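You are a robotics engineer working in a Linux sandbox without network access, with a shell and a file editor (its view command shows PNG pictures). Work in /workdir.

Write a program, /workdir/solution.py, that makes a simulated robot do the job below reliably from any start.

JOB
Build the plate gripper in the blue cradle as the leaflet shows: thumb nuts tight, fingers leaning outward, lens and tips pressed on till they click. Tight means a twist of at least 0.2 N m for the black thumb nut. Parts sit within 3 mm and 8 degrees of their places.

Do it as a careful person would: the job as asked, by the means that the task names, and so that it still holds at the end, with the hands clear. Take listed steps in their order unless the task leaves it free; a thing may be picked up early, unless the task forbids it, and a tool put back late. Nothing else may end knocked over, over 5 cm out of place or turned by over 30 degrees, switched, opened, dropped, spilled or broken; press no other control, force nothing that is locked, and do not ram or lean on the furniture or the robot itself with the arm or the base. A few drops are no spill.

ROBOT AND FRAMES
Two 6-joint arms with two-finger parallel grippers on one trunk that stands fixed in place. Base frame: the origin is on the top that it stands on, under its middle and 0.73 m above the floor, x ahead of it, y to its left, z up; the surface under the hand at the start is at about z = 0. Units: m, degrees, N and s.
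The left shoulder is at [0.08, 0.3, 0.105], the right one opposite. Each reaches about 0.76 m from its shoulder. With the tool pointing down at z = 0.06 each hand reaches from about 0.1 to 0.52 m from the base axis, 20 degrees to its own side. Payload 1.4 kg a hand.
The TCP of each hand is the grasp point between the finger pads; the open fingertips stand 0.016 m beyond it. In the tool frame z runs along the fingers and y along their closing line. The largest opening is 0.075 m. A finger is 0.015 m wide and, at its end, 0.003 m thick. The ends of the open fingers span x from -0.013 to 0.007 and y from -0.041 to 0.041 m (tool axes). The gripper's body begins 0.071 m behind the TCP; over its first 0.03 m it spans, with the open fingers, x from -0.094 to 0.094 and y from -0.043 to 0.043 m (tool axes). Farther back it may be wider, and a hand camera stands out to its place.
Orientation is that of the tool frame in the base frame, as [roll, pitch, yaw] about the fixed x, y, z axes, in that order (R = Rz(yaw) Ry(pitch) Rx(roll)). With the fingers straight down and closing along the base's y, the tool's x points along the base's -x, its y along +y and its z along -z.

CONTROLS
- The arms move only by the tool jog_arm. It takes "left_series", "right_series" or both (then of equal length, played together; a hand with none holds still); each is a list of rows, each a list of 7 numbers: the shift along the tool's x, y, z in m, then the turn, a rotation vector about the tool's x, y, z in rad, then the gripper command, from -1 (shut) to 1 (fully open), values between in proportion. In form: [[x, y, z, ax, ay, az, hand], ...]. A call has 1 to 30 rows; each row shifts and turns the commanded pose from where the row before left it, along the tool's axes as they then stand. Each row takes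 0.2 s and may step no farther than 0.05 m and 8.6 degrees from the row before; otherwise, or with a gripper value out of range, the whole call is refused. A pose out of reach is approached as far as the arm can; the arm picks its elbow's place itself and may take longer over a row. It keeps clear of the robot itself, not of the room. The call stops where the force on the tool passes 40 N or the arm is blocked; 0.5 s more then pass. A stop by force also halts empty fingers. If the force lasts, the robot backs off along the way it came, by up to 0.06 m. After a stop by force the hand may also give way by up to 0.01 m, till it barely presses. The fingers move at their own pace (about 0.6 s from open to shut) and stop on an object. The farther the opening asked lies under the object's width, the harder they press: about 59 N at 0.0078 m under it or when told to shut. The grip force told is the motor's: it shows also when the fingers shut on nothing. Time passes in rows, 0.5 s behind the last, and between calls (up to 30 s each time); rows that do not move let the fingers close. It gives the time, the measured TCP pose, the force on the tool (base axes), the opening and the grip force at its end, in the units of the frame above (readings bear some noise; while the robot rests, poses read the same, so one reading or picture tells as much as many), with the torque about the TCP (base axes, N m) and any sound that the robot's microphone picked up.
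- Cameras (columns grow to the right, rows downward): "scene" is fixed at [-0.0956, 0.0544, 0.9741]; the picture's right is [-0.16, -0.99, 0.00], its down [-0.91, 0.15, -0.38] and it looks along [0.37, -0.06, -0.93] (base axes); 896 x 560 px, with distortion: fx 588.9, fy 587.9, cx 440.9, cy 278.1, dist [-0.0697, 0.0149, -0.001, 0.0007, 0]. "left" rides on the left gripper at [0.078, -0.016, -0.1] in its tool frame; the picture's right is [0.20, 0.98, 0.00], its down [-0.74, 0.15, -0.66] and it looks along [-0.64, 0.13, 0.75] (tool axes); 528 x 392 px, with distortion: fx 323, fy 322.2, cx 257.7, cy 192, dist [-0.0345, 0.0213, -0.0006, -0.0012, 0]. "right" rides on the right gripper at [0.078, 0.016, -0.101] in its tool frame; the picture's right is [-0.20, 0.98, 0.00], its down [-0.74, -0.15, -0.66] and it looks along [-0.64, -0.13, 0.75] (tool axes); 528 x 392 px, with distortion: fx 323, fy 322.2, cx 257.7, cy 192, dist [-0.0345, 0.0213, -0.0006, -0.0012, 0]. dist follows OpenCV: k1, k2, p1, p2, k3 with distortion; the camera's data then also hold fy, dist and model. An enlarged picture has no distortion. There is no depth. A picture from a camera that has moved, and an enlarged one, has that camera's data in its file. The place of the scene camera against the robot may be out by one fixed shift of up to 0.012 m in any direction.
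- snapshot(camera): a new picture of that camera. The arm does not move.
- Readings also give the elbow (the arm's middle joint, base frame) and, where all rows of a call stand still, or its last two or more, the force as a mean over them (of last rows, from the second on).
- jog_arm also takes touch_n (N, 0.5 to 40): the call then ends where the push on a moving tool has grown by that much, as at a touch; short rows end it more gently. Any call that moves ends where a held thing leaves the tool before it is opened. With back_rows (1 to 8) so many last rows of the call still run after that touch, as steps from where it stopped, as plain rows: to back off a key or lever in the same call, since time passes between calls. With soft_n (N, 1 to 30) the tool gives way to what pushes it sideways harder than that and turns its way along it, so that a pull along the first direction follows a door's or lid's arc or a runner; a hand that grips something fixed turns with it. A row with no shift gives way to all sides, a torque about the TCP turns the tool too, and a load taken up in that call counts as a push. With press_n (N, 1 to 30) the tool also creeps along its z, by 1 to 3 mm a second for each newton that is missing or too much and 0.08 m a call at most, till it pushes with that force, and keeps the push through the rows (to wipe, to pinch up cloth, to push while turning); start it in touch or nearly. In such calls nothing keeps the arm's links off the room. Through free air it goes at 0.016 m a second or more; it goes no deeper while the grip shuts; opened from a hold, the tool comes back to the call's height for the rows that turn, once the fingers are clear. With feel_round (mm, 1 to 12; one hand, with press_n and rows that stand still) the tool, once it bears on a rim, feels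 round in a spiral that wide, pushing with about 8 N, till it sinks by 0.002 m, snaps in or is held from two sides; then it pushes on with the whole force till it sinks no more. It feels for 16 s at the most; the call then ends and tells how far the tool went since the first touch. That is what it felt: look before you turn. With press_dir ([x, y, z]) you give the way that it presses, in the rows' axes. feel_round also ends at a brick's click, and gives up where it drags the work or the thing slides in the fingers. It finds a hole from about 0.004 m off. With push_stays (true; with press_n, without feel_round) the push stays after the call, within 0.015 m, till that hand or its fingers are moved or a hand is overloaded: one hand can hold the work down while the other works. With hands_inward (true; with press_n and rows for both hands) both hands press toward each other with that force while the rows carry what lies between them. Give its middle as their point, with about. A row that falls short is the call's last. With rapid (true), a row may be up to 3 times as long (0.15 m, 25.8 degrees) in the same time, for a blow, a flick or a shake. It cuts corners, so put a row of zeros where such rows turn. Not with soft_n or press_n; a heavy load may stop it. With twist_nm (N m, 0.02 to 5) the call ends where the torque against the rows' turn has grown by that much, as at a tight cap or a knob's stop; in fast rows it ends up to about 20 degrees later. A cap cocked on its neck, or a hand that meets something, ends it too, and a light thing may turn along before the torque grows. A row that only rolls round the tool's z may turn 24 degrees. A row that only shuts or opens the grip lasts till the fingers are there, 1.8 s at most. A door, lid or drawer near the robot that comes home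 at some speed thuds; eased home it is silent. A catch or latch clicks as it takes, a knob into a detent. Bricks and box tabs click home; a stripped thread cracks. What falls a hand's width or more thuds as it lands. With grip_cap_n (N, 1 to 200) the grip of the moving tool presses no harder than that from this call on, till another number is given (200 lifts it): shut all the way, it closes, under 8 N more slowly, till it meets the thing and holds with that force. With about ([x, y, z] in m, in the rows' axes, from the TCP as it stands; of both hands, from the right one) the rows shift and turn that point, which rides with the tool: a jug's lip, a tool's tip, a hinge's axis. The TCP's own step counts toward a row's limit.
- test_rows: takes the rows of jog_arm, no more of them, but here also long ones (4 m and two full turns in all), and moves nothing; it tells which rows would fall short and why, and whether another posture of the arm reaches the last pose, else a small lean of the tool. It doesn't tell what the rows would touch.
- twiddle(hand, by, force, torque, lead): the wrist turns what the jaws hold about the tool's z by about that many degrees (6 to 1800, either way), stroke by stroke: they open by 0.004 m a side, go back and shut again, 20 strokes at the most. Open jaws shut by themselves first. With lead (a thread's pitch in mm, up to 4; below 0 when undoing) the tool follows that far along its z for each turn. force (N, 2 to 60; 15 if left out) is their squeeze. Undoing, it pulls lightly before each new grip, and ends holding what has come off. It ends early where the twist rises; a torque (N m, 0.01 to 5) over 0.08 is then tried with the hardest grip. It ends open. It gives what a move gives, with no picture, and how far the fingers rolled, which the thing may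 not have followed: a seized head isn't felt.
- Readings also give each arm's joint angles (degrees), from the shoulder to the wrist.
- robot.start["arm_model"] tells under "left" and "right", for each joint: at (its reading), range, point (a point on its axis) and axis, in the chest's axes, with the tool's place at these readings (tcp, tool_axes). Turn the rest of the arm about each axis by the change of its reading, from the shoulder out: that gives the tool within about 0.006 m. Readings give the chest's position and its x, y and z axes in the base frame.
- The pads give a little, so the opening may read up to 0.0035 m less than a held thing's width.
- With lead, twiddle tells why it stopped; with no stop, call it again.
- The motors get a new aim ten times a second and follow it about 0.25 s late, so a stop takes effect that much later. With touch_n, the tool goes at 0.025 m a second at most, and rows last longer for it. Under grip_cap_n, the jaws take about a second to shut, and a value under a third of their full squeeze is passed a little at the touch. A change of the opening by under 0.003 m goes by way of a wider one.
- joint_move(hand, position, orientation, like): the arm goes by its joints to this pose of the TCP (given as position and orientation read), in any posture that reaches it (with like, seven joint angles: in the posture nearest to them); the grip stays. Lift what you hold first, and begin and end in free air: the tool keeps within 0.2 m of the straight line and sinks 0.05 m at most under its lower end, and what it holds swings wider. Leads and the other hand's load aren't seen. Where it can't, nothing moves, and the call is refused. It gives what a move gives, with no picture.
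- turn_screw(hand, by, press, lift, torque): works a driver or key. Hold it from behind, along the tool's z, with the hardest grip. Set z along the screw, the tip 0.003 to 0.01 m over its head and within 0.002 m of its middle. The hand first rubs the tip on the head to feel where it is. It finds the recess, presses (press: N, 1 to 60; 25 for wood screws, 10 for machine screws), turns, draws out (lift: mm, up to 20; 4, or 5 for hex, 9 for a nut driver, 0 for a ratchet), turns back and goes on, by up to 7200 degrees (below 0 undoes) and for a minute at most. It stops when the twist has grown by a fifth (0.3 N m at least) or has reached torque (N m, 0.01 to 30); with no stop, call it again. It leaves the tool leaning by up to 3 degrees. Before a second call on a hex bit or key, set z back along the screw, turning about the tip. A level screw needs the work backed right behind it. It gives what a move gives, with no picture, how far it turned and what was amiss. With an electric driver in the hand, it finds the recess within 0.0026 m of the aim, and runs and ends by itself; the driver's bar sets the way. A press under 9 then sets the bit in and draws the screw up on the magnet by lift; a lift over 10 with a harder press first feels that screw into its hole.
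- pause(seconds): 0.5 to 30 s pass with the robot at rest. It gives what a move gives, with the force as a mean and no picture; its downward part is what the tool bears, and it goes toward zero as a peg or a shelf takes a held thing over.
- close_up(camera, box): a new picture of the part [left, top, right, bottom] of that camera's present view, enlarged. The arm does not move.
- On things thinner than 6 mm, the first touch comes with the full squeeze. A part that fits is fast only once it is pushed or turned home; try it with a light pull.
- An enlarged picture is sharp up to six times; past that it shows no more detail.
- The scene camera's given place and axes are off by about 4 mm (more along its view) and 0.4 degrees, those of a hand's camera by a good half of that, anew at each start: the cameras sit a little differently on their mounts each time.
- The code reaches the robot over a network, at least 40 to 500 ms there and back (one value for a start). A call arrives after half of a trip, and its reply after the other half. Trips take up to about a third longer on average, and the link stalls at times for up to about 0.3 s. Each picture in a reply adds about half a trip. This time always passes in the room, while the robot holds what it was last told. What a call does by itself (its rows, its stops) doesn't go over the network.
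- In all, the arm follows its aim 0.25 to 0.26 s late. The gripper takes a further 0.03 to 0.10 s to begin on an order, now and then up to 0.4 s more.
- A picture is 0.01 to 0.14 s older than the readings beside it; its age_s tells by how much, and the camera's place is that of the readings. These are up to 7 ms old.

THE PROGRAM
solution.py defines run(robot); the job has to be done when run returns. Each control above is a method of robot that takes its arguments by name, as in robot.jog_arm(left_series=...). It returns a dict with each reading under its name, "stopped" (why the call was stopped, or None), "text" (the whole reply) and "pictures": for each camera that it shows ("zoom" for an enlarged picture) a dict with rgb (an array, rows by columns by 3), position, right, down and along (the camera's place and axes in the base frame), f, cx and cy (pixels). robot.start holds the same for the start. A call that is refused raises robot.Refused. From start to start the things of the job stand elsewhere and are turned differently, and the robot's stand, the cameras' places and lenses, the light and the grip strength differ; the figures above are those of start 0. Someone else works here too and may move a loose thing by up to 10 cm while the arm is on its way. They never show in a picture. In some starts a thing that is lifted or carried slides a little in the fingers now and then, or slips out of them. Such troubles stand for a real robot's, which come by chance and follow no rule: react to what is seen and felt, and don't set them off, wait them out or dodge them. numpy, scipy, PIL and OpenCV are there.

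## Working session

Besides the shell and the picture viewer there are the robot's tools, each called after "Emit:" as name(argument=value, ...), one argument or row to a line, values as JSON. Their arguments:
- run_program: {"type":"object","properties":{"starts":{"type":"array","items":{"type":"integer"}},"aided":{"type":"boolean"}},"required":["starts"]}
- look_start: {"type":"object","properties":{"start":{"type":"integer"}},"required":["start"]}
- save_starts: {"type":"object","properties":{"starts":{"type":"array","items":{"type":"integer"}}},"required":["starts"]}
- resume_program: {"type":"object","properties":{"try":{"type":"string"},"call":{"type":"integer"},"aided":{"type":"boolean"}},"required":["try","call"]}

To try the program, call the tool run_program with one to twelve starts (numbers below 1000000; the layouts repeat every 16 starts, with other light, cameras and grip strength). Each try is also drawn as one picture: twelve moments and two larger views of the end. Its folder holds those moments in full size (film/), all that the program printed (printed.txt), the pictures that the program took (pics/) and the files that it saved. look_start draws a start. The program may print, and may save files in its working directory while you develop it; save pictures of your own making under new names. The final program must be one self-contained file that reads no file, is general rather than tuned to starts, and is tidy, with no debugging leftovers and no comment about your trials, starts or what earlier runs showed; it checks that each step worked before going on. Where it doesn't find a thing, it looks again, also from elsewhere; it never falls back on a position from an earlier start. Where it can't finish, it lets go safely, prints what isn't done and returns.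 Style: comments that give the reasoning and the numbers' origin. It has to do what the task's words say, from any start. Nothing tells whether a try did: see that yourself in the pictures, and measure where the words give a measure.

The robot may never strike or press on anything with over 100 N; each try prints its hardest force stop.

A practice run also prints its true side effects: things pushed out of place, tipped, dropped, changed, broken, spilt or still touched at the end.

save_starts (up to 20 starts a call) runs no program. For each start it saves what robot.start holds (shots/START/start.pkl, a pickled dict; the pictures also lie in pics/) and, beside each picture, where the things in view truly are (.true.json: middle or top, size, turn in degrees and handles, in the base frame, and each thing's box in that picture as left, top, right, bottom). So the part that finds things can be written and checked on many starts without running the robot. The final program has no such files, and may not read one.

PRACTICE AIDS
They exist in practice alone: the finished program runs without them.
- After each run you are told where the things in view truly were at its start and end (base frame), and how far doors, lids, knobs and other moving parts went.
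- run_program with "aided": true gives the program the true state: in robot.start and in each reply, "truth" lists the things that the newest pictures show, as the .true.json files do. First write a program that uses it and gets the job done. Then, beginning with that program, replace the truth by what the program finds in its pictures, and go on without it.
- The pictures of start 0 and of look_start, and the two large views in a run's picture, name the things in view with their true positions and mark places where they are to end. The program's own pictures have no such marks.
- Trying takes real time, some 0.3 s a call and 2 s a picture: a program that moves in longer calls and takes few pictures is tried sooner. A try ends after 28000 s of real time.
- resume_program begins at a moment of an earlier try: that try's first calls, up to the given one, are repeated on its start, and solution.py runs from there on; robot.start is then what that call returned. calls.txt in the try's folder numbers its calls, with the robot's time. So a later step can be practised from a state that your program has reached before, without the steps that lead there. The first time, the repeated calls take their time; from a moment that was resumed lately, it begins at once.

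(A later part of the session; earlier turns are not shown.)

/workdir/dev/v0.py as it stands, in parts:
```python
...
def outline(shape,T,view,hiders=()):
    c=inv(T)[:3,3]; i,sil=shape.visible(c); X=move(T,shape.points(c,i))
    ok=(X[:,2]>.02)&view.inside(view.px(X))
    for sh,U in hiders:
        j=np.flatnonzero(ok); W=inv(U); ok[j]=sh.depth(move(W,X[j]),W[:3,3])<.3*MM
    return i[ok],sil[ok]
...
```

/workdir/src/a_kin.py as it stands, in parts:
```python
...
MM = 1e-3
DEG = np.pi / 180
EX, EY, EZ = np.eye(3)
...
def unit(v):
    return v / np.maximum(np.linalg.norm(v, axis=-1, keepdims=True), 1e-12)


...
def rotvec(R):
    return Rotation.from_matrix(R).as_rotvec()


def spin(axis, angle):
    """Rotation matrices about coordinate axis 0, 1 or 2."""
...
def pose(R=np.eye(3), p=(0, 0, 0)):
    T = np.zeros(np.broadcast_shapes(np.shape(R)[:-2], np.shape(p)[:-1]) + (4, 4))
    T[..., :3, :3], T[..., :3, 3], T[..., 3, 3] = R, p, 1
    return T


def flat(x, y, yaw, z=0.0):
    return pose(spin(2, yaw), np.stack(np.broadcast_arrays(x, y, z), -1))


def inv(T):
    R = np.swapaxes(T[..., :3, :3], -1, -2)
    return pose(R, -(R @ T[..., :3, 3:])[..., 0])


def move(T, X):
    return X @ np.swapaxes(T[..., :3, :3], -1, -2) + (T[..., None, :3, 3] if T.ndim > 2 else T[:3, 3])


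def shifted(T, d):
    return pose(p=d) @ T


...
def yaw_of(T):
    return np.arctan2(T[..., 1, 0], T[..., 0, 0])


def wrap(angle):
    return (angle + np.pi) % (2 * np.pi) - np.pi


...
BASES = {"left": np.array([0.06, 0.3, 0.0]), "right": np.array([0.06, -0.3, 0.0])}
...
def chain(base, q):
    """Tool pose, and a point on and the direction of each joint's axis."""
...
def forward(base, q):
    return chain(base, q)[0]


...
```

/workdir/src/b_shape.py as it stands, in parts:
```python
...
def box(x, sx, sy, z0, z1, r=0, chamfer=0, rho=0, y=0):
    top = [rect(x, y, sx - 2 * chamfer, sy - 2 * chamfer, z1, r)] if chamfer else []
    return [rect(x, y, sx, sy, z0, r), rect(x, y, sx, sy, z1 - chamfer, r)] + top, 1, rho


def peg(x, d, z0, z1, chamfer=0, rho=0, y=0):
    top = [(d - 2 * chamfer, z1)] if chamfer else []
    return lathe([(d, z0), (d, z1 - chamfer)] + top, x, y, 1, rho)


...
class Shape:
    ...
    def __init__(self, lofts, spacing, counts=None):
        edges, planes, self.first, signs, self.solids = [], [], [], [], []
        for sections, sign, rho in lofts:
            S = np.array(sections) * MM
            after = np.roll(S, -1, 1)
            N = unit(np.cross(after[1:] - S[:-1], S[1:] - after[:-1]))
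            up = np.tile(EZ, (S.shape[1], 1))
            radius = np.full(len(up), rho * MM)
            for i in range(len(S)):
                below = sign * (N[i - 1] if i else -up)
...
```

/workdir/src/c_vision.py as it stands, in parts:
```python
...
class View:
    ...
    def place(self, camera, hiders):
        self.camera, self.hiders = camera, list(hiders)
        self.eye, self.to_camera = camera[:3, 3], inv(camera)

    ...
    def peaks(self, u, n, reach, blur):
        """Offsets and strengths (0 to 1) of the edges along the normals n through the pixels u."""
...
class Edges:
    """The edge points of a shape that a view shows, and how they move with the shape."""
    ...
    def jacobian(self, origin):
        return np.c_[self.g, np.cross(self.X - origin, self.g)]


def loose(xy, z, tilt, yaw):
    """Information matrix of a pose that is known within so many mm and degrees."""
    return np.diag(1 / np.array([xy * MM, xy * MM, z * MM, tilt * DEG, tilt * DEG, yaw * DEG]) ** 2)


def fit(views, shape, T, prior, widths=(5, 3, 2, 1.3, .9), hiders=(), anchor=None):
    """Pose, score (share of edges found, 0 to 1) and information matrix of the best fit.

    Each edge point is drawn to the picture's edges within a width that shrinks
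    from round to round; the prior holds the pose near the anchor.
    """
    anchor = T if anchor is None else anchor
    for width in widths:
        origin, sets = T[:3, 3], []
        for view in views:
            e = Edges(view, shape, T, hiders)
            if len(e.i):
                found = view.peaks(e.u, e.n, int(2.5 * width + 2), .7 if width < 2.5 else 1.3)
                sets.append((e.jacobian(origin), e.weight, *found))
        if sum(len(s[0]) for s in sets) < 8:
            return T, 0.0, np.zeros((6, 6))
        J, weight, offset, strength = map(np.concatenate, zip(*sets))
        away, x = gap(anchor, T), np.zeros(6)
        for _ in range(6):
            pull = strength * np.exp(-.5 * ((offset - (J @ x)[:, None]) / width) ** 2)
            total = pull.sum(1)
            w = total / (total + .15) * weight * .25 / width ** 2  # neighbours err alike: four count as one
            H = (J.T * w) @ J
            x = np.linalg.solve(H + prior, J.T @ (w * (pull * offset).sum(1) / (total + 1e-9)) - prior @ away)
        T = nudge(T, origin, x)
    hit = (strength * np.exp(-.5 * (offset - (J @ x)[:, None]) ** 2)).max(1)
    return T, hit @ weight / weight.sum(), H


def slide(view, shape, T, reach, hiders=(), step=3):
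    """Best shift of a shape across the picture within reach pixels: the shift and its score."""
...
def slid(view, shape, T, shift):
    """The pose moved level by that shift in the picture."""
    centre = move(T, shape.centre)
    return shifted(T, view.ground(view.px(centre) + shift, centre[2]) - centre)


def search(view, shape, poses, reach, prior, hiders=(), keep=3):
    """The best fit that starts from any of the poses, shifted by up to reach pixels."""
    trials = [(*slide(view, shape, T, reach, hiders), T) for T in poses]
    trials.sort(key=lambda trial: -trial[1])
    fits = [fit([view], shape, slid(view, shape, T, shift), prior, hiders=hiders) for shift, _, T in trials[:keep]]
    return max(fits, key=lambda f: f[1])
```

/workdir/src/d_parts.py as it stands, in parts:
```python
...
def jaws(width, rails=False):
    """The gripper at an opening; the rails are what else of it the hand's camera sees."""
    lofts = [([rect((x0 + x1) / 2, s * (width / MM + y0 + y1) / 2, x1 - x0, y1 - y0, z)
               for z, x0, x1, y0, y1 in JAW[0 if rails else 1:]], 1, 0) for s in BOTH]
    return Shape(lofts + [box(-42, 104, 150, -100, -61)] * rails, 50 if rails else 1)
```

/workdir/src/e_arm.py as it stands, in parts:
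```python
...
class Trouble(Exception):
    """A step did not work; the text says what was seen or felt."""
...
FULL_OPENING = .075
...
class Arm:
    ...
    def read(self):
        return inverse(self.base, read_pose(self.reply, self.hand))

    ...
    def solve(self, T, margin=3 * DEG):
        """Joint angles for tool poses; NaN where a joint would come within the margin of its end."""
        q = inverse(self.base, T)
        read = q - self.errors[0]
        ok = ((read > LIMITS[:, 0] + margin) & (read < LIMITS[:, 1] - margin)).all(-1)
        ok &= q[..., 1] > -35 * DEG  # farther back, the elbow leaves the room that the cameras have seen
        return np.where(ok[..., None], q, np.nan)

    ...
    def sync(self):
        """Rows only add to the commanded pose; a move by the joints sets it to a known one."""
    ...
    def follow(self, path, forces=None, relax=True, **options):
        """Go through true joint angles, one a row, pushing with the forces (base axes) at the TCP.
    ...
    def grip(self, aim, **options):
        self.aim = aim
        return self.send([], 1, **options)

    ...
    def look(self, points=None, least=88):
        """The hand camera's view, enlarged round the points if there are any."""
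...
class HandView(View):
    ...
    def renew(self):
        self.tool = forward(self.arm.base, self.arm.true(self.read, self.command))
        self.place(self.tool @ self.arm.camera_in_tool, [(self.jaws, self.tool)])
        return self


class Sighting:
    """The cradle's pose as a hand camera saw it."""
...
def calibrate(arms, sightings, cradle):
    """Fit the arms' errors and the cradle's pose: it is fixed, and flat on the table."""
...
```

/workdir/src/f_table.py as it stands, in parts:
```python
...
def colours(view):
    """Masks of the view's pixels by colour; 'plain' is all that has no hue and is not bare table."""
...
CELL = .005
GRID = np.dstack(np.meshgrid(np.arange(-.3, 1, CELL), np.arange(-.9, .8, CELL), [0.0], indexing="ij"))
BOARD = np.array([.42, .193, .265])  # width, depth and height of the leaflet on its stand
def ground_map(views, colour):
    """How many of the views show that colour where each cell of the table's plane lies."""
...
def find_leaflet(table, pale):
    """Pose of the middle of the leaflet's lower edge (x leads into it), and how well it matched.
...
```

View /workdir/pics/m0.png

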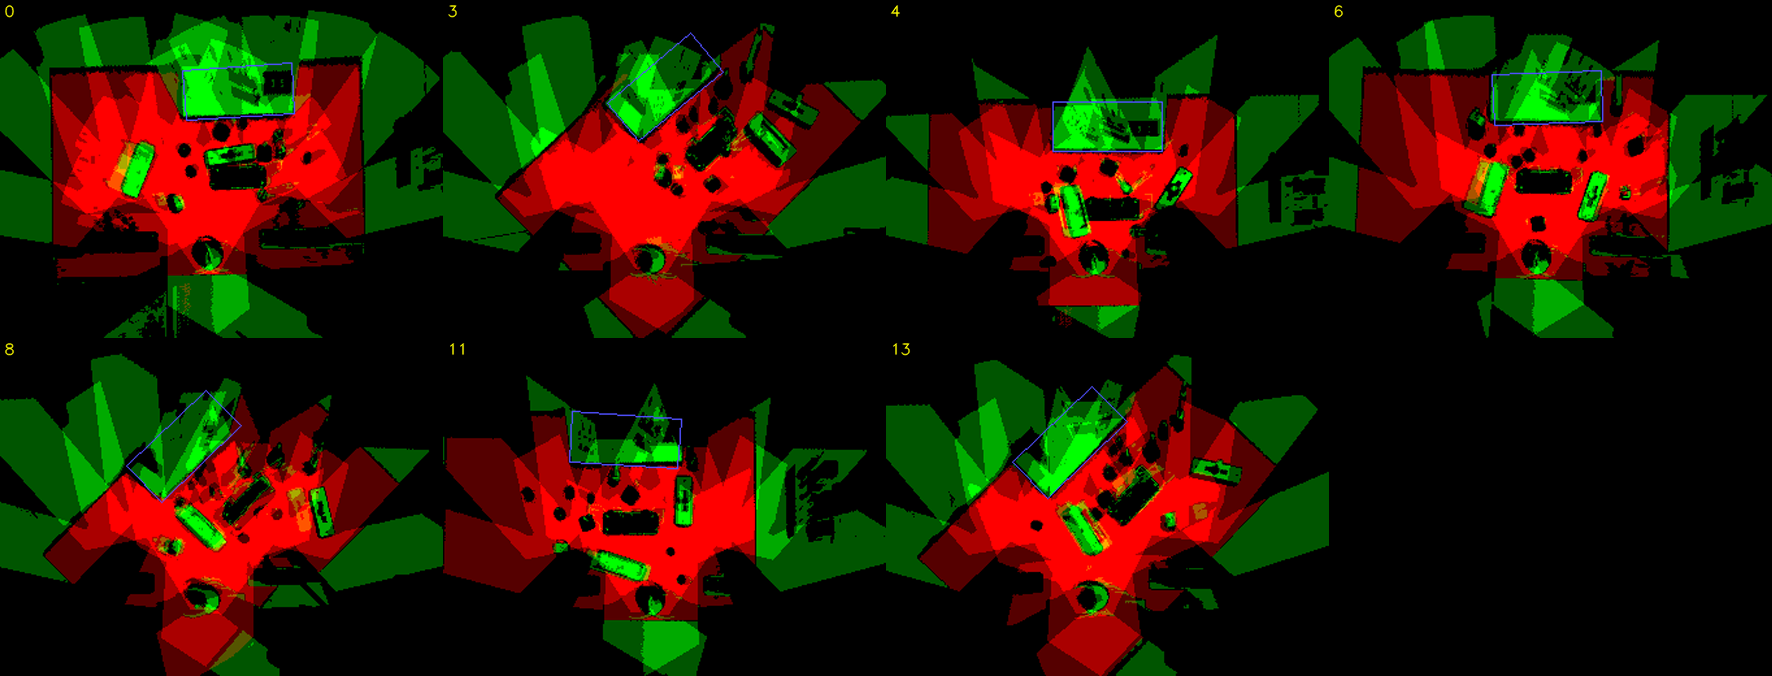

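View /workdir/pics/m1.png

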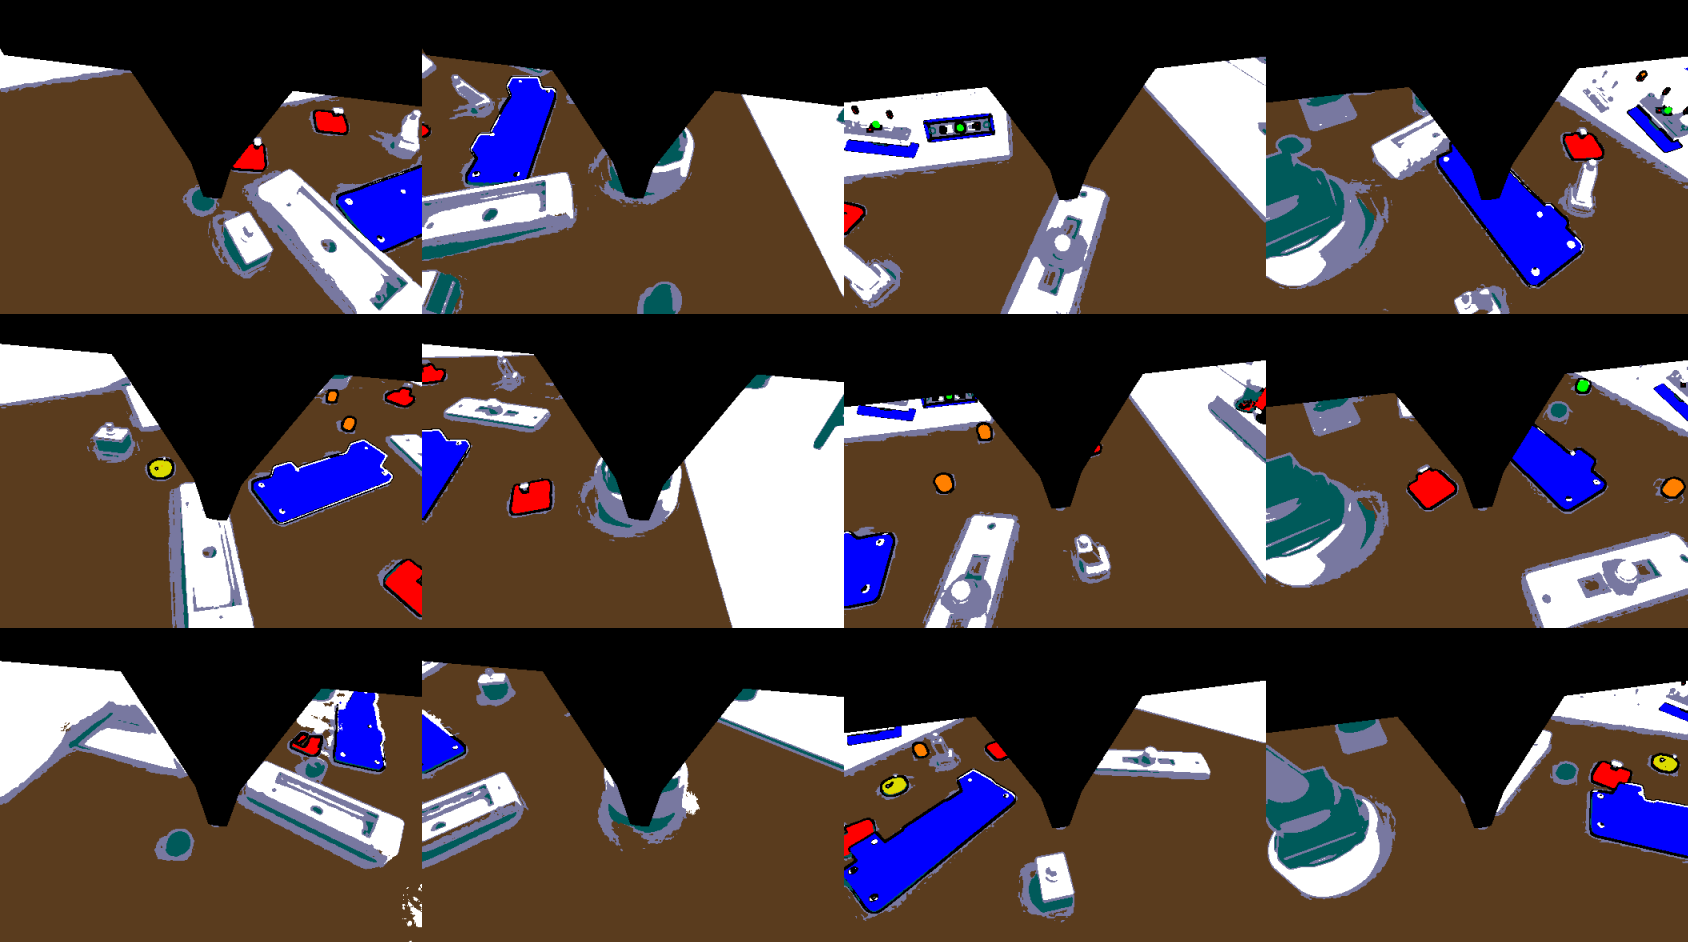

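```bash
cd /workdir/src; python - <<'EOF'
s=open('c_vision.py').read()
old=s[s.index('def fit('):s.index('        if sum(len(s[0]) for s in sets) < 8:')]
new='''def fit(views, body, T, prior, widths=(5, 3, 2, 1.3, .9), hiders=(), anchor=None):
    """Pose, score (share of edges found, 0 to 1) and information matrix of the best fit.

    The body is a shape, or a list of shapes with their poses in it. Each edge
    point is drawn to the picture's edges within a width that shrinks from round
    to round; the prior holds the pose near the anchor.
    """
    anchor = T if anchor is None else anchor
    members = body if isinstance(body, list) else [(body, np.eye(4))]
    for width in widths:
        origin, sets, placed = T[:3, 3], [], [(shape, T @ offset) for shape, offset in members]
        for view, member in itertools.product(views, placed):
            e = Edges(view, *member, list(hiders) + [m for m in placed if m is not member])
            if len(e.i):
                found = view.peaks(e.u, e.n, int(2.5 * width + 2), .7 if width < 2.5 else 1.3)
                sets.append((e.jacobian(origin), e.weight, *found))
'''
s=s.replace(old,new)
old=s[s.index('def search('):]
new='''def span(view, shape, T):
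    """The shape's size in the picture, in pixels."""
    return 2 * shape.radius * view.f / np.linalg.norm(move(T, shape.centre) - view.eye)


def search(view, shape, poses, reach, prior, hiders=(), keep=3):
    """The best fit that starts from any of the poses, shifted by up to reach metres."""
    size = span(view, shape, poses[0])
    step = int(np.clip(min(size, size * .045 / shape.radius) / 36, 2, 7))
    pixels = size * reach / (2 * shape.radius)
    trials = [(*slide(view, shape, T, pixels, hiders, step), T) for T in poses]
    trials.sort(key=lambda trial: -trial[1])
    widths = [w for w in (8, 5, 3, 2, 1.3, .9) if w < 1.7 * step]
    fits = [fit([view], shape, slid(view, shape, T, shift), prior, widths, hiders) for shift, _, T in trials[:keep]]
    return max(fits, key=lambda f: f[1])
'''
s=s.replace(old,new)
open('c_vision.py','w').write(s)
EOF
cat > g_kinds.py <<'EOF'
from f_table import *  # build: skip


# ----------------------------------------------------------------------------
# What the leaflet says about each kind of part, and how to hold it
# ----------------------------------------------------------------------------

DOWN = np.diag([-1.0, 1.0, -1.0])
TIP_Z = 14.5 * MM  # the fingertips meet the table with the TCP this high
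ALONG, ACROSS, ANY = (0, 180), (90, 270), tuple(range(0, 360, 15))
TILTS = (-12, 0, 8, 16, 24, 32, 40, 48)


class Grasp:
    """A pose of the tool in a part's frame. Grasps of one family differ only by the part's symmetry."""

    def __init__(self, G, width, cost, family, fits):
        self.G, self.width, self.cost, self.family, self.fits = G, width, cost, family, fits


class Kind:
    """grips: (x of the middle, height of the fingertips, width, headings, cost, fit for mounting), in mm.

    A heading is the direction from the hand's camera to the fingers; they close
    across it and may tilt about their closing line. seats: (x, z, yaw) in the
    frame of the part below. entry: how far over its seat the part first touches.
    """

    def __init__(self, name, title, colour, period, grips, below, seats, entry, blocks=None):
        self.name, self.title, self.colour, self.shape = name, title, colour, SHAPES[name]
        self.period, self.below, self.entry = period, below, entry * MM
        self.seats = [flat(x * MM, 0, yaw * DEG, z * MM) for x, z, yaw in seats]
        self.blocks = blocks_of(self.shape.lofts if blocks is None else blocks)
        self.height = self.shape.corners[:, 2].max()
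        self.grasps = []
        for i, (x, z, width, headings, cost, fits) in enumerate(grips):
            for heading, tilt in itertools.product(headings, TILTS):
                s, c = np.sin(tilt * DEG), np.cos(tilt * DEG)
                R = spin(2, heading * DEG) @ spin(1, -tilt * DEG) @ DOWN
                pad = np.array([(5 * s - 1) * MM, 0, TIP_Z - 4 * MM])  # on the part's axis
                low = 4 * MM * c + max((6.7 * MM - pad[0]) * s, (-6 * MM - pad[0]) * s)  # down to the lowest corner
                G = pose(R, np.array([x * MM, 0, z * MM + low]) - R @ pad)
                family = (i, tilt, heading % period if period else 0)
                self.grasps.append(Grasp(G, width * MM, cost + ((tilt - 6) / 22) ** 2, family, fits))

    def twin(self, T, like):
        """Of the poses that the part's symmetry makes alike, the one nearest to like."""
        turn = yaw_of(inv(T) @ like)
        period = self.period * DEG
        return T @ flat(0, 0, np.round(turn / period) * period if period else turn)


def blocks_of(lofts):
    """A box or an upright cylinder round each solid loft: middle, half sizes and corner radius."""
    blocks = []
    for sections, sign, _ in lofts:
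        points = np.concatenate(sections) * MM
        half = np.ptp(points, axis=0) / 2
        if sign > 0:
            blocks.append([*(points.min(0) + half), *half, half[0] if len(sections[0]) in (16, 32) else 0])
    return np.array(blocks)


HOUSING_BLOCKS = (
    [box(0, 180, 52, 0, 8)] + [box(0, 132, 8.2, 8, 17, y=21.9 * s) for s in BOTH]
    + [box(0, 132, 4.1, 17, 24.4, y=24 * s) for s in BOTH] + [box(78 * s, 24, 52, 8, 24.4) for s in BOTH]
    + [peg(78 * s, 5.6, 24.4, 40.2) for s in BOTH])

KINDS = {kind.name: kind for kind in (  # in the leaflet's order
    Kind("motor", "drive motor", "plain", 180,
         [(0, 19, 28, ALONG, 0, True), (0, 19, 44, ACROSS, .2, True)], "cradle", [(0, 8, 0)], 14),
    Kind("housing", "housing", "plain", 180,
         [(x, 8, 52, ALONG, abs(x) / 20, x == 0) for x in (0, 30, -30)], "cradle", [(0, 42, 0)], 8),
    Kind("disc", "crank disc", "gold", 180, [(0, 1.8, 32, ANY, 0, True)], "motor", [(0, 42, 0)], 8.2),
    Kind("slider", "jaw slider", "red", 360,
         [(9, 9.5, 16, ALONG, 0, True), (9, 9.5, 14, ACROSS, .1, True)],
         "housing", [(23.5, 17, 0), (-23.5, 17, 180)], 7.4),
    Kind("cover", "cover", "plain", 180, [(0, 8.5, 22, ANY, 0, True)], "housing", [(0, 24.4, 0)], 26.6),
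    Kind("nut", "thumb nut", "black", 0, [(0, 5, 24.6, ANY, 0, True)], "housing", [(78, 30.4, 0), (-78, 30.4, 0)], 9.8),
    Kind("lens", "lamp lens", "green", 0, [(0, 2.5, 22, ANY, 0, True)], "cover", [(0, 20, 0)], 7.2),
    Kind("finger", "finger", "plain", 360,
         [(0, 5, 24, ALONG, 0, True), (7, 25, 13.9, ALONG, .8, True), (14, 54.5, 7.9, ANY, 2, False)],
         "slider", [(9, 22, 0)], 12),
    Kind("tip", "finger tip", "orange", 0, [(0, 2.5, 17, ANY, 0, True)], "finger", [(14, 52.6, 0)], 11.3),
)}
KINDS["housing"].blocks = blocks_of(HOUSING_BLOCKS)
CRADLE_BLOCKS = blocks_of(CRADLE.lofts[:7])
NEEDED = {"motor": 1, "housing": 1, "disc": 1, "slider": 2, "cover": 1, "nut": 2, "lens": 1, "finger": 2, "tip": 2}
EOF
python - <<'EOF'
s=open('/workdir/src/b_shape.py').read()
s=s.replace("edges, planes, self.first, signs, self.solids = [], [], [], [], []","edges, planes, signs, self.first, self.solids, self.lofts = [], [], [], [], [], lofts")
open('/workdir/src/b_shape.py','w').write(s)
EOF
cat > h_room.py <<'EOF'
from g_kinds import *  # build: skip


# ----------------------------------------------------------------------------
# What stands where, and ways for the arms between it all
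# ----------------------------------------------------------------------------

class Part:
    def __init__(self, kind, T, score=1.0):
        self.kind, self.T, self.score = kind, T, score
        self.seat = None  # (part below, index of the seat) once it is mounted

    @property
    def solid(self):
        return self.kind.shape, self.T


@functools.lru_cache(64)
def hand_points(width):
    """Points on both faces of the jaws, as x, y, z and radius in the tool frame."""
    z, x0, x1, y0, y1 = np.array(JAW).T
    points = []
    for level in (TIP_Z / MM, 10, 5, 0, -6, -14, -24, -34, -44, -54, -64):
        low, high, inner, outer = (np.interp(level, z, v) for v in (x0, x1, y0, y1))
        for x in np.linspace(low, high, int((high - low) / (5 if level > -15 else 11)) + 2):
            points += [(x, s * (width / MM / 2 + y), level, 0) for s in BOTH for y in (inner, outer)]
    return np.array(points) * MM


# Balls round the gripper's body (tool frame, mm), and round the robot's camera pole (base frame, m).
BODY = np.array([(x, y, -86, 21) for x in (-78, -44, -8) for y in (-28, 0, 28)]
                + [(-44, 0, -120, 38), (-44, 0, -150, 38), (20, 0, -110, 12), (50, 0, -108, 12)]) * MM
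POLE = np.array([(.02, 0, .02, .065), (.02, 0, .075, .05)]
                + [(.02 - .3 * t, 0, .075 + t, .04) for t in np.arange(.04, .5, .04)])


def arm_balls(arm, Q):
    """Balls round the gripper's body, the camera and the links (the last seven) for each posture."""
    T, P, axes = chain(arm.base, Q)
    local = np.r_[BODY, [[.081, arm.mount[1, 3], -.103, .02]]]
    links = [P[:, 4] - .035 * axes[:, 4], P[:, 3]] + [P[:, 3] + t * (P[:, 2] - P[:, 3]) for t in (.25, .5, .75, 1)]
    links += [P[:, 2] + t * (P[:, 1] - P[:, 2]) for t in (.25, .5, .75, 1)] + [P[:, 0] + .04 * EZ]
    radii = np.r_[local[:, 3], .048, .042, .04, .04, .045, .05, .045, .04, .04, .045, .045]
    return np.concatenate([move(T, local[:, :3]), np.stack(links, 1)], 1), radii, len(local)


def block_distance(points, block, T):
    p = np.abs(move(inv(T).astype(np.float32), points) - block[:3].astype(np.float32))
    x, y, z = p[..., 0] - (block[3] - block[6]), p[..., 1] - (block[4] - block[6]), p[..., 2] - block[5]
    side = np.hypot(np.maximum(x, 0), np.maximum(y, 0)) + np.minimum(np.maximum(x, y), 0) - block[6]
    return np.hypot(np.maximum(side, 0), np.maximum(z, 0)) + np.minimum(np.maximum(side, z), 0)


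def stance(arm, azimuth):
    """The drawn-in posture for looking over the table; the azimuth counts outward, in degrees."""
    return np.array([arm.side * azimuth, -15, 108, 84, 0, 0]) * DEG + arm.errors[0]


class Room:
    def __init__(self, arms):
        self.arms, self.parts = arms, []
        self.cradle = self.leaflet = None
        self.outline = None  # the table's edges as rows (nx, ny, d); walls stand behind some of them
        self.floor = 0.0  # raised while the parts' places are not known

    def solids(self, skip=()):
        return [(CRADLE, self.cradle)] + [p.solid for p in self.parts if p not in skip]

    def clearance(self, arm, Q, width, held=None, skip=(), also=()):
        """The least distance, for each posture, of arm and held part from all else.

        held: (kind, pose in the tool); also: further (blocks, pose) pairs to keep clear of.
        """
        Q = np.reshape(Q, (-1, 6))
        result, ok = np.full(len(Q), -1.0), ~np.isnan(Q).any(1)
        if not ok.any():
            return result
        balls, radii, n = arm_balls(arm, Q[ok])
        local = hand_points(round(width, 3))[:, :3]
        if held:
            local = np.r_[local, move(held[1], held[0].shape.P[::max(1, len(held[0].shape.P) // 200)])]
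        fine = move(forward(arm.base, Q[ok]), local).astype(np.float32)
        X = np.concatenate([fine, balls[:, :-5].astype(np.float32)], 1)
        r = np.r_[np.zeros(len(local)), radii[:-5]].astype(np.float32)
        least = (X[..., 2] - r).min(1) - self.floor
        things = [(CRADLE_BLOCKS, self.cradle)] + [(p.kind.blocks, p.T) for p in self.parts if p not in skip]
        low, high = (X - r[:, None]).min(1) - .03, (X + r[:, None]).max(1) + .03
        for blocks, T in things + list(also):
            for block, middle in zip(blocks, move(T, blocks[:, :3])):
                size = np.abs(T[:3, :3]) @ block[3:6]
                i = np.flatnonzero(((middle + size > low) & (middle - size < high)).all(1))
                if len(i):
                    least[i] = np.minimum(least[i], (block_distance(X[i], block, T) - r).min(1))
        # The leaflet, the walls and the robot itself are known less well, and get extra room.
        X, r = np.concatenate([fine[:, ::3], balls[:, :-5]], 1), np.r_[np.zeros(len(local[::3])), radii[:-5]]
        lean = np.arctan2(BOARD[1], BOARD[2])
        board = np.array([.1, 0, .16, .1, BOARD[0] / 2 + .008, .175, 0])
        least = np.minimum(least, (block_distance(X, board, self.leaflet @ pose(spin(1, lean))) - r).min(1) - .008)
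        inside = -(X[..., :2] @ self.outline[:, :2].T + self.outline[:, 2]).max(-1) - r
        home = .2 - np.linalg.norm(X[..., :2] - arm.base[:2], axis=-1) - r
        least = np.minimum(least, np.maximum(inside, home).min(1))
        other = next(a for a in self.arms if a is not arm)
        centres, sizes, _ = arm_balls(other, other.q[None])
        others = np.r_[POLE, np.c_[centres[0], sizes + .015], [[*move(other.tool, [-.03, 0, -.035]), .075]]]
        for ball in others:
            least = np.minimum(least, (np.linalg.norm(X - ball[:3], axis=-1) - r).min(1) - ball[3])
        own = len(r) - len(radii[:-5]) + n  # the hand against its own upper arm and base
        for k in range(-5, 0):
            apart = np.linalg.norm(X[:, :own] - balls[:, k, None], axis=-1) - r[:own] - radii[k]
            least = np.minimum(least, apart.min(1))
        result[ok] = least
        return result

    def reach(self, arm, T):
        """Joint angles for each pose, the tool leant away from the shoulder as little as it must be."""
        T = np.reshape(T, (-1, 4, 4))
        d = T[:, :3, 3] - arm.base
        H = spin(2, np.arctan2(d[:, 1], d[:, 0]))[:, None]
        R = H @ spin(1, -np.arange(0, 50, 2) * DEG) @ np.swapaxes(H, -1, -2) @ T[:, None, :3, :3]
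        Q = arm.solve(pose(R, T[:, None, :3, 3]), 2.5 * DEG)
        return Q[np.arange(len(Q)), np.isnan(Q).any(-1).argmin(1)]

    def rise(self, arm, q, height):
        """Postures from q straight up, drawing in a little where the arm is stretched."""
        T = forward(arm.base, q)
        steps = np.linspace(0, height, int(height / .012) + 2)[1:, None]
        for inward in (0, .4, .8):
            Q = self.reach(arm, shifted(T, steps * (EZ + inward * unit((arm.base - T[:3, 3]) * [1, 1, 0]))))
            if not np.isnan(Q).any():
                return [q] + list(Q) * bool(height)
        return None

    def route(self, arm, goal, width, held=None, skip=()):
        """A way to the goal: up, across by the joints, and down; as low as leaves 15 mm of room."""
        start, best = arm.q, (-1, None)
        z0, z1 = forward(arm.base, np.array([start, goal]))[:, 2, 3]
        ends = self.clearance(arm, [start, goal], width, held, skip)
        vias = [[], [.5], [0, 1]]
        for via, level in itertools.product(vias, (None, 0, .02, .045, .07, .1, .135, .17)):
            if level is None:
                up, down = [start], [goal]
            else:
                top = max(z0, z1, level + min(z0, z1)) + .2 * level
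                up, down = self.rise(arm, start, top - z0), self.rise(arm, goal, top - z1)
            if up is None or down is None:
                continue
            stops = [up[-1]]
            for t in via:
                q = up[-1] + t * (down[-1] - up[-1])
                stops.append(np.r_[q[0], np.array([-12, 92, 78, 0]) * DEG, q[5]])
            across = [q for a, b in zip(stops, stops[1:] + down[-1:]) for q in between(arm, a, b, bool(held))]
            path = up[1:] + up[-1:] * (len(up) > 1) + across + down[::-1] * (len(down) > 1)
            # Near its ends the way need only be as free as they are; the need grows with the distance from them.
            p = forward(arm.base, np.array([start] + path))[:, :3, 3]
            swung = np.abs(np.diff([start] + path, axis=0)).max(1) * .05
            gone = np.cumsum(np.maximum(np.linalg.norm(np.diff(p, axis=0)[:, :2], axis=1), swung))
            need = np.minimum(.015, np.minimum(min(ends[0], .003) - .001 + .3 * gone,
                                               min(ends[1], .003) - .001 + .3 * (gone[-1] - gone)))
            spare = (self.clearance(arm, path, width, held, skip) - need).min()
            if spare >= 0:
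                return path
            best = max(best, (spare, path), key=lambda b: b[0])
        if best[0] < -.009:
            raise Trouble("no free way for the %s arm" % arm.hand)
        return best[1]

    def viewpoints(self, arm, target, distances, width, held=None):
        """Free postures whose camera has the target in the open part of its picture, beyond the fingers."""
        d = target - arm.base
        grid = np.array(list(itertools.product(range(-105, 106, 15), range(0, 46, 9), (-18, 0, 18), distances)))
        roll, lean, swing = grid[:, :3].T * DEG
        R = spin(2, np.arctan2(d[1], d[0])) @ spin(1, -lean) @ spin(0, swing) @ spin(2, roll) @ DOWN
        seen = arm.mount[:3, 3] + grid[:, 3:] * unit(np.array([-.38, .08 * arm.side, .92]))
        Q = arm.solve(pose(R, target - (R @ seen[..., None])[..., 0]), 5 * DEG)
        Q = Q[~np.isnan(Q).any(1)]
        return Q[self.clearance(arm, Q, width, held) > .02]


def between(arm, a, b, gently=False):
    """Postures from a to b by the joints, one a row, starting and ending slowly."""
    p = forward(arm.base, np.linspace(a, b, 9))[:, :3, 3]
    length = np.linalg.norm(np.diff(p, axis=0), axis=1).max() * 8
    turn = np.linalg.norm(rotvec(forward(arm.base, a)[:3, :3].T @ forward(arm.base, b)[:3, :3]))
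    rows = max(length / (.024 if gently else .032), max(turn, np.abs(b - a).max()) / (6.3 * DEG))
    speed = np.minimum(np.minimum(np.arange(1, rows + 3), np.arange(1, rows + 3)[::-1]) / 2.5, 1)
    return list(a + np.cumsum(speed)[:, None] / speed.sum() * (b - a))
EOF
cat > i_survey.py <<'EOF'
from h_room import *  # build: skip


# ----------------------------------------------------------------------------
# Getting to know the table: the cradle, the arms' errors, the leaflet, the parts
# ----------------------------------------------------------------------------

SWEEP = (-105, -70, -35, 0, 35)  # the hand hides 36 degrees of a picture that is 78 wide
FOUND = .42  # true fits score 0.5 to 0.8, fits on other things under 0.4
ON_TABLE = loose(15, 1.5, .7, 15)


def blobs(mask, least):
    """The connected patches of a mask, largest first."""
    n, label, stats, _ = cv2.connectedComponentsWithStats(mask.astype(np.uint8))
    return [label == i for i in 1 + np.argsort(-stats[1:, 4]) if stats[i, 4] >= least]


def middle_of(patch):
    return np.argwhere(patch).mean(0)[::-1]


def turned(kind, spot):
    """Upright poses at a spot, in steps of yaw that move the part's ends by some 7 mm."""
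    step = 5 if kind.shape.radius > .06 else 15
    poses = flat(0, 0, np.arange(0, kind.period or 1, step) * DEG)
    return shifted(poses, spot * [1, 1, 0] - (poses[:, :3, :3] @ kind.shape.centre) * [1, 1, 0])


def coloured(view, kind, T, hiders=()):
    """The share of the part's pixels that have its colour."""
    masks = colours(view)
    inside = view.mask([(kind.shape, T)], -1) & masks["free"] & ~view.mask(hiders)
    return masks[kind.colour][inside].mean() if inside.any() else 0.0


class Surveyor(Room):
    def __init__(self, robot):
        super().__init__([Arm(robot, hand) for hand in BASES])
        self.sightings, self.views = [], []

    def travel(self, arm, goal, held=None, skip=()):
        if not arm.synced:
            arm.sync()
        if np.abs(goal - arm.q).max() > 1.5 * DEG:
            width = arm.width if held else max(arm.width, arm.aim)
            arm.follow(between(arm, arm.q, goal) if self.leaflet is None else self.route(arm, goal, width, held, skip))

    def park(self, arm):
        self.travel(arm, stance(arm, SWEEP[-1]))

    def find_mount(self, arm):
        """Where the camera really sits on the hand, from its picture of the open fingers."""
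        view = arm.look(move(arm.tool, hand_points(FULL_OPENING)[:60, :3]))
        view.place(arm.told_mount, [])
        shape = jaws(round(arm.width, 4))
        shift, _ = slide(view, shape, np.eye(4), 45)
        start = pose(p=view.camera[:3, :2] @ shift * .125 / view.f)  # the fingers are 0.125 m from the lens
        T, score, _ = fit([view], shape, start, loose(2.5, 2.5, .25, .25), (8, 5, 3, 2, 1.3, .9), anchor=np.eye(4))
        if score > .33:  # half of the fingers' edges are black on black
            arm.mount = inv(T) @ arm.told_mount
        return score > .33

    def sight_cradle(self, view):
        """Look for the blue cradle in a wide view, and measure it in a close-up."""
        for patch in blobs(colours(view)["blue"], 900)[:2]:
            spot = view.ground(middle_of(patch), .015)
            poses = flat(spot[0], spot[1], np.arange(0, 180, 5) * DEG)
            T, score, _ = search(view, CRADLE, poses, .07, loose(30, 20, 4, 10))
            if score > FOUND and Edges(view, CRADLE, T).seen > .5 and abs(T[2, 3]) < .05:
                return self.measure_cradle(view.arm, T, loose(5, 5, 1, 1))
        return False

    def measure_cradle(self, arm, guess, prior):
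        view = arm.look(move(guess, CRADLE.corners))
        T, score, H = search(view, CRADLE, [guess], .025, prior)
        if score < FOUND:
            return False
        if self.cradle is None:
            self.cradle = flat(T[0, 3], T[1, 3], yaw_of(T))
        if abs(wrap(yaw_of(T) - yaw_of(self.cradle))) > np.pi / 2:
            T = T @ flat(0, 0, np.pi)
        self.learn(view, T, H)
        return True

    def learn(self, view, cradle, information):
        self.sightings.append(Sighting(view, cradle, information))
        before, self.cradle = self.cradle, calibrate(self.arms, self.sightings, self.cradle)
        for part in self.parts:
            if part.seat:
                part.T = self.cradle @ inv(before) @ part.T

    def map_table(self):
        table, pale = (ground_map([view.renew() for view in self.views], colour) for colour in ("table", "pale"))
        self.leaflet, match = find_leaflet(table, pale)
        if match < .35:
            raise Trouble("the leaflet, which the arms must keep clear of, is not to be seen")
        bare = cv2.morphologyEx((table > pale / 2).astype(np.uint8), cv2.MORPH_OPEN, np.ones((4, 4)))
        cells = GRID[blobs(cv2.dilate(bare, np.ones((3, 3))), 1)[0]]
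        cells = cells[move(inv(self.leaflet), cells)[:, 0] < BOARD[1] + .02]  # the leaflet stands by the wall
        self.outline = ConvexHull(cv2.approxPolyDP(
            cv2.convexHull(cells[:, :2].astype(np.float32)), CELL, True)[:, 0]).equations

    def calibrate_arm(self, arm, count=7):
        """See the cradle from postures that differ as much as possible."""
        Q = self.viewpoints(arm, move(self.cradle, CRADLE.centre), (.2, .26, .33, .42), 0)
        chosen = [arm.q]
        for _ in range(count if len(Q) else 0):
            apart = np.linalg.norm((Q[:, None] - chosen) * [2, 1.5, 1, 1, 1.5, .5], axis=2).min(1)
            chosen.append(Q[apart.argmax()])
        for q in sorted(chosen[1:], key=lambda q: q[5]):
            try:
                self.travel(arm, q)
            except Trouble:
                continue
            self.measure_cradle(arm, self.cradle, loose(10, 10, 2, 2))
        self.park(arm)

    def survey(self):
        for arm in self.arms:
            self.travel(arm, stance(arm, -20))
            mounted = self.find_mount(arm)
            for azimuth in SWEEP:
                arm.aim = 0.0 if mounted else FULL_OPENING
                self.travel(arm, stance(arm, azimuth))
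                if not mounted:
                    mounted = self.find_mount(arm)
                    arm.grip(0.0)
                self.views.append(arm.look())
                self.sight_cradle(self.views[-1])
        if self.cradle is None:
            raise Trouble("the blue cradle is not to be seen")
        self.map_table()
        self.floor = max(kind.height for kind in KINDS.values()) + .005
        for arm in self.arms:
            self.calibrate_arm(arm)
        self.floor = 0.0
        self.map_table()
        self.find_parts(self.views)

    def on_table(self, points):
        """Which points lie over the part of the table where things can stand."""
        u = move(inv(self.leaflet), points)
        ok = (points[..., :2] @ self.outline[:, :2].T + self.outline[:, 2]).max(-1) < -.01
        ok &= (u[..., 0] < -.004) | (np.abs(u[..., 1]) > BOARD[0] / 2 + .006)
        for foot in [POLE[0, :2]] + [base[:2] for base in BASES.values()]:
            ok &= np.linalg.norm(points[..., :2] - foot, axis=-1) > .06
        return ok

    def strangers(self, view, colour):
        """Patches of a colour on the table that no known thing accounts for: (size in m, pixel, whole)."""
        masks = colours(view)
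        ground = view.ground(np.dstack(np.meshgrid(*map(np.arange, view.rgb.shape[1::-1]))))
        if "room" not in view.cache:
            view.cache["room"] = self.on_table(ground) & (np.linalg.norm(ground - view.eye, axis=2) < .85)
            for ball in np.r_[POLE, [[*base[:2], z, .05] for base in BASES.values() for z in (.02, .08, .14)]]:
                ray = unit(ground - view.eye)
                view.cache["room"] &= np.linalg.norm(np.cross(ball[:3] - view.eye, ray), axis=2) > ball[3]
        mask = masks[colour] & view.cache["room"] & ~view.mask(self.solids(), 5 if colour == "plain" else 3)
        if colour == "plain":
            mask = cv2.morphologyEx(mask.astype(np.uint8), cv2.MORPH_CLOSE, np.ones((3, 3)))
        mask = cv2.morphologyEx(mask.astype(np.uint8), cv2.MORPH_OPEN, np.ones((5, 5) if colour == "plain" else (3, 3)))
        border = cv2.dilate(np.pad(~masks["free"][2:-2, 2:-2], 2, constant_values=True).astype(np.uint8), np.ones((5, 5)))
        found = []
        for patch in blobs(mask, 25)[:12]:
            u = middle_of(patch)
            scale = np.linalg.norm(view.ground(u) - view.eye) / view.f
            found.append((np.sqrt(patch.sum()) * scale, u, not border[patch].any()))
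        return found

    def identify(self, view, kinds, pixel, reach):
        """The kind that fits best at a pixel: (score, part)."""
        best = (0.0, None)
        for kind in kinds:
            poses = turned(kind, view.ground(pixel, kind.shape.centre[2]))
            T, score, _ = search(view, kind.shape, poses, reach * kind.shape.radius + .004, ON_TABLE)
            if coloured(view, kind, T) > .4 and Edges(view, kind.shape, T).seen > .45 and self.is_free(kind, T):
                best = max(best, (score, Part(kind, T, score)), key=lambda b: b[0])
        return best

    def is_free(self, kind, T, skip=(), room=-.003):
        """Whether a part could stand there without sticking in another."""
        points = move(T, kind.shape.P[::4])
        things = [(CRADLE_BLOCKS, self.cradle)] + [(p.kind.blocks, p.T) for p in self.parts if p not in skip]
        return self.on_table(move(T, kind.shape.centre)) and all(
            block_distance(points, block, U).min() > room for blocks, U in things for block in blocks
            if np.linalg.norm(U[:2, 3] - T[:2, 3]) < .25)

    def missing(self, name):
        return NEEDED[name] - sum(p.kind.name == name for p in self.parts)

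    def find_parts(self, views):
        """Add the parts that the views show and that are not known yet; the easiest to tell come first."""
        groups = (["slider"], ["disc"], ["lens"], ["tip"], ["housing", "cover"], ["motor"], ["nut"], ["finger"])
        for names in groups:
            tried = set()
            while any(self.missing(name) > 0 for name in names):
                kinds = [KINDS[name] for name in names if self.missing(name) > 0]
                low, high = PATCH_SIZES[names[0]]
                candidates = [(not whole, np.linalg.norm(view.ground(u) - view.eye), i, tuple(u.round()))
                              for i, view in enumerate(views) for size, u, whole in self.strangers(view, kinds[0].colour)
                              if low < size / MM < high]
                results = []
                for cut, _, i, u in sorted(c for c in candidates if c[2:] not in tried):
                    results.append(self.identify(views[i], kinds, np.array(u), .9 if cut else .6))
                    if results[-1][0] < FOUND:
                        tried.add((i, u))
                    elif results[-1][0] > FOUND + .13 and not cut:
                        break
                score, part = max(results + [(0, None)], key=lambda r: r[0])
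                if score < FOUND:
                    break
                self.parts.append(part)


# The root of the area that a part covers in a picture, in mm at its distance.
PATCH_SIZES = {"slider": (14, 70), "disc": (12, 45), "lens": (9, 35), "tip": (8, 30), "housing": (35, 220),
               "motor": (25, 90), "nut": (12, 40), "finger": (12, 75)}
EOF
cd ../dev; cat > hook.py <<'EOF'
"""development only: logs calls, saves and loads states"""
import pickle,time,os,json,sys,copy
import numpy as np
class Proxy:
    def __init__(s,robot): s._r=robot; s.start=robot.start; s.Refused=robot.Refused; s.n=0; s.log=[]; s.t=0
    def __getattr__(s,k):
        if k.startswith('_'): raise AttributeError(k)
        f=getattr(s._r,k)
        def g(**a):
            r=f(**a); s.n+=1; s.t=r.get('time_s',s.t)
            return r
        return g
    def __getstate__(s): return {}
def save(job,name):
    for v in job.views: v.cache={}
    with open(name,'wb') as f: pickle.dump(job,f)
def load(path,robot=None):
    job=pickle.load(open(path,'rb'))
    for a in job.arms: a.robot=robot
    return job
EOF
cd ..; cat > solution.py <<'EOF'
import sys; sys.path[:0]=['/workdir/src','/workdir/dev']
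from i_survey import *
import hook,time
def run(robot):
    np.set_printoptions(precision=2,suppress=True,linewidth=200)
    r=hook.Proxy(robot); t0=time.time(); c0=time.process_time(); job=Surveyor(r)
    try: job.survey()
    finally:
        hook.save(job,'survey.pkl')
        print('calls',r.n,'sim',r.t,'real',round(time.time()-t0),'cpu',round(time.process_time()-c0),'sightings',len(job.sightings),'parts',len(job.parts))
EOF
```

```text
(no output)
```

Emit:
run_program(
  starts=[0],
)

```text
start 0: the program ran to its end; ended at 141 s after 63 calls; force stops 0; side effects: none; picture: runs/011_start0/film.png
truly, at the start (base frame, m): drive motor middle [0.193, 0.126, 0.025], turned -164.0 degrees; gripper housing middle [0.323, 0.263, 0.02], turned -22.0 degrees; crank disc middle [0.406, 0.086, 0.008], turned 112.0 degrees; gripper cover middle [0.38, -0.088, 0.014], turned -82.0 degrees; jaw slider middle [0.472, -0.058, 0.017], turned -112.0 degrees; gripper finger middle [0.384, -0.281, 0.032], turned 104.0 degrees; jaw slider middle [0.386, -0.221, 0.017], turned -98.0 degrees; gripper finger middle [0.219, -0.21, 0.032], turned 161.0 degrees; lamp lens middle [0.18, -0.316, 0.009], turned 111.0 degrees; black thumb nut middle [0.322, 0.062, 0.008], turned -141.0 degrees; finger tip middle [0.359, -0.383, 0.009], turned -60.0 degrees; black thumb nut middle [0.441, -0.275, 0.008], turned 70.0 degrees; finger tip middle [0.505, -0.144, 0.009], turned -67.0 degrees; leaflet middle [0.634, -0.12, 0.133], turned -90.0 degrees
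truly, at the end (base frame, m): drive motor middle [0.193, 0.126, 0.025], turned -164.0 degrees; gripper housing middle [0.323, 0.263, 0.02], turned -22.0 degrees; crank disc middle [0.406, 0.086, 0.008], turned 112.0 degrees; gripper cover middle [0.38, -0.088, 0.014], turned -82.0 degrees; jaw slider middle [0.472, -0.058, 0.017], turned -112.0 degrees; gripper finger middle [0.384, -0.281, 0.032], turned 104.0 degrees; jaw slider middle [0.386, -0.221, 0.017], turned -98.0 degrees; gripper finger middle [0.219, -0.21, 0.032], turned 161.0 degrees; lamp lens middle [0.18, -0.316, 0.009], turned 111.0 degrees; black thumb nut middle [0.322, 0.062, 0.008], turned -141.0 degrees; finger tip middle [0.359, -0.383, 0.009], turned -60.0 degrees; black thumb nut middle [0.441, -0.275, 0.008], turned 70.0 degrees; finger tip middle [0.505, -0.144, 0.009], turned -67.0 degrees; standard vial middle [0.285, -0.74, 0.033], turned -90.0 degrees; standard vial middle [0.325, -0.74, 0.033], turned -90.0 degrees; tool module middle [0.26, -0.821, 0.021], turned -84.0 degrees
calls 63 sim 141.3 real 183 cpu 30 sightings 19 parts 12
```

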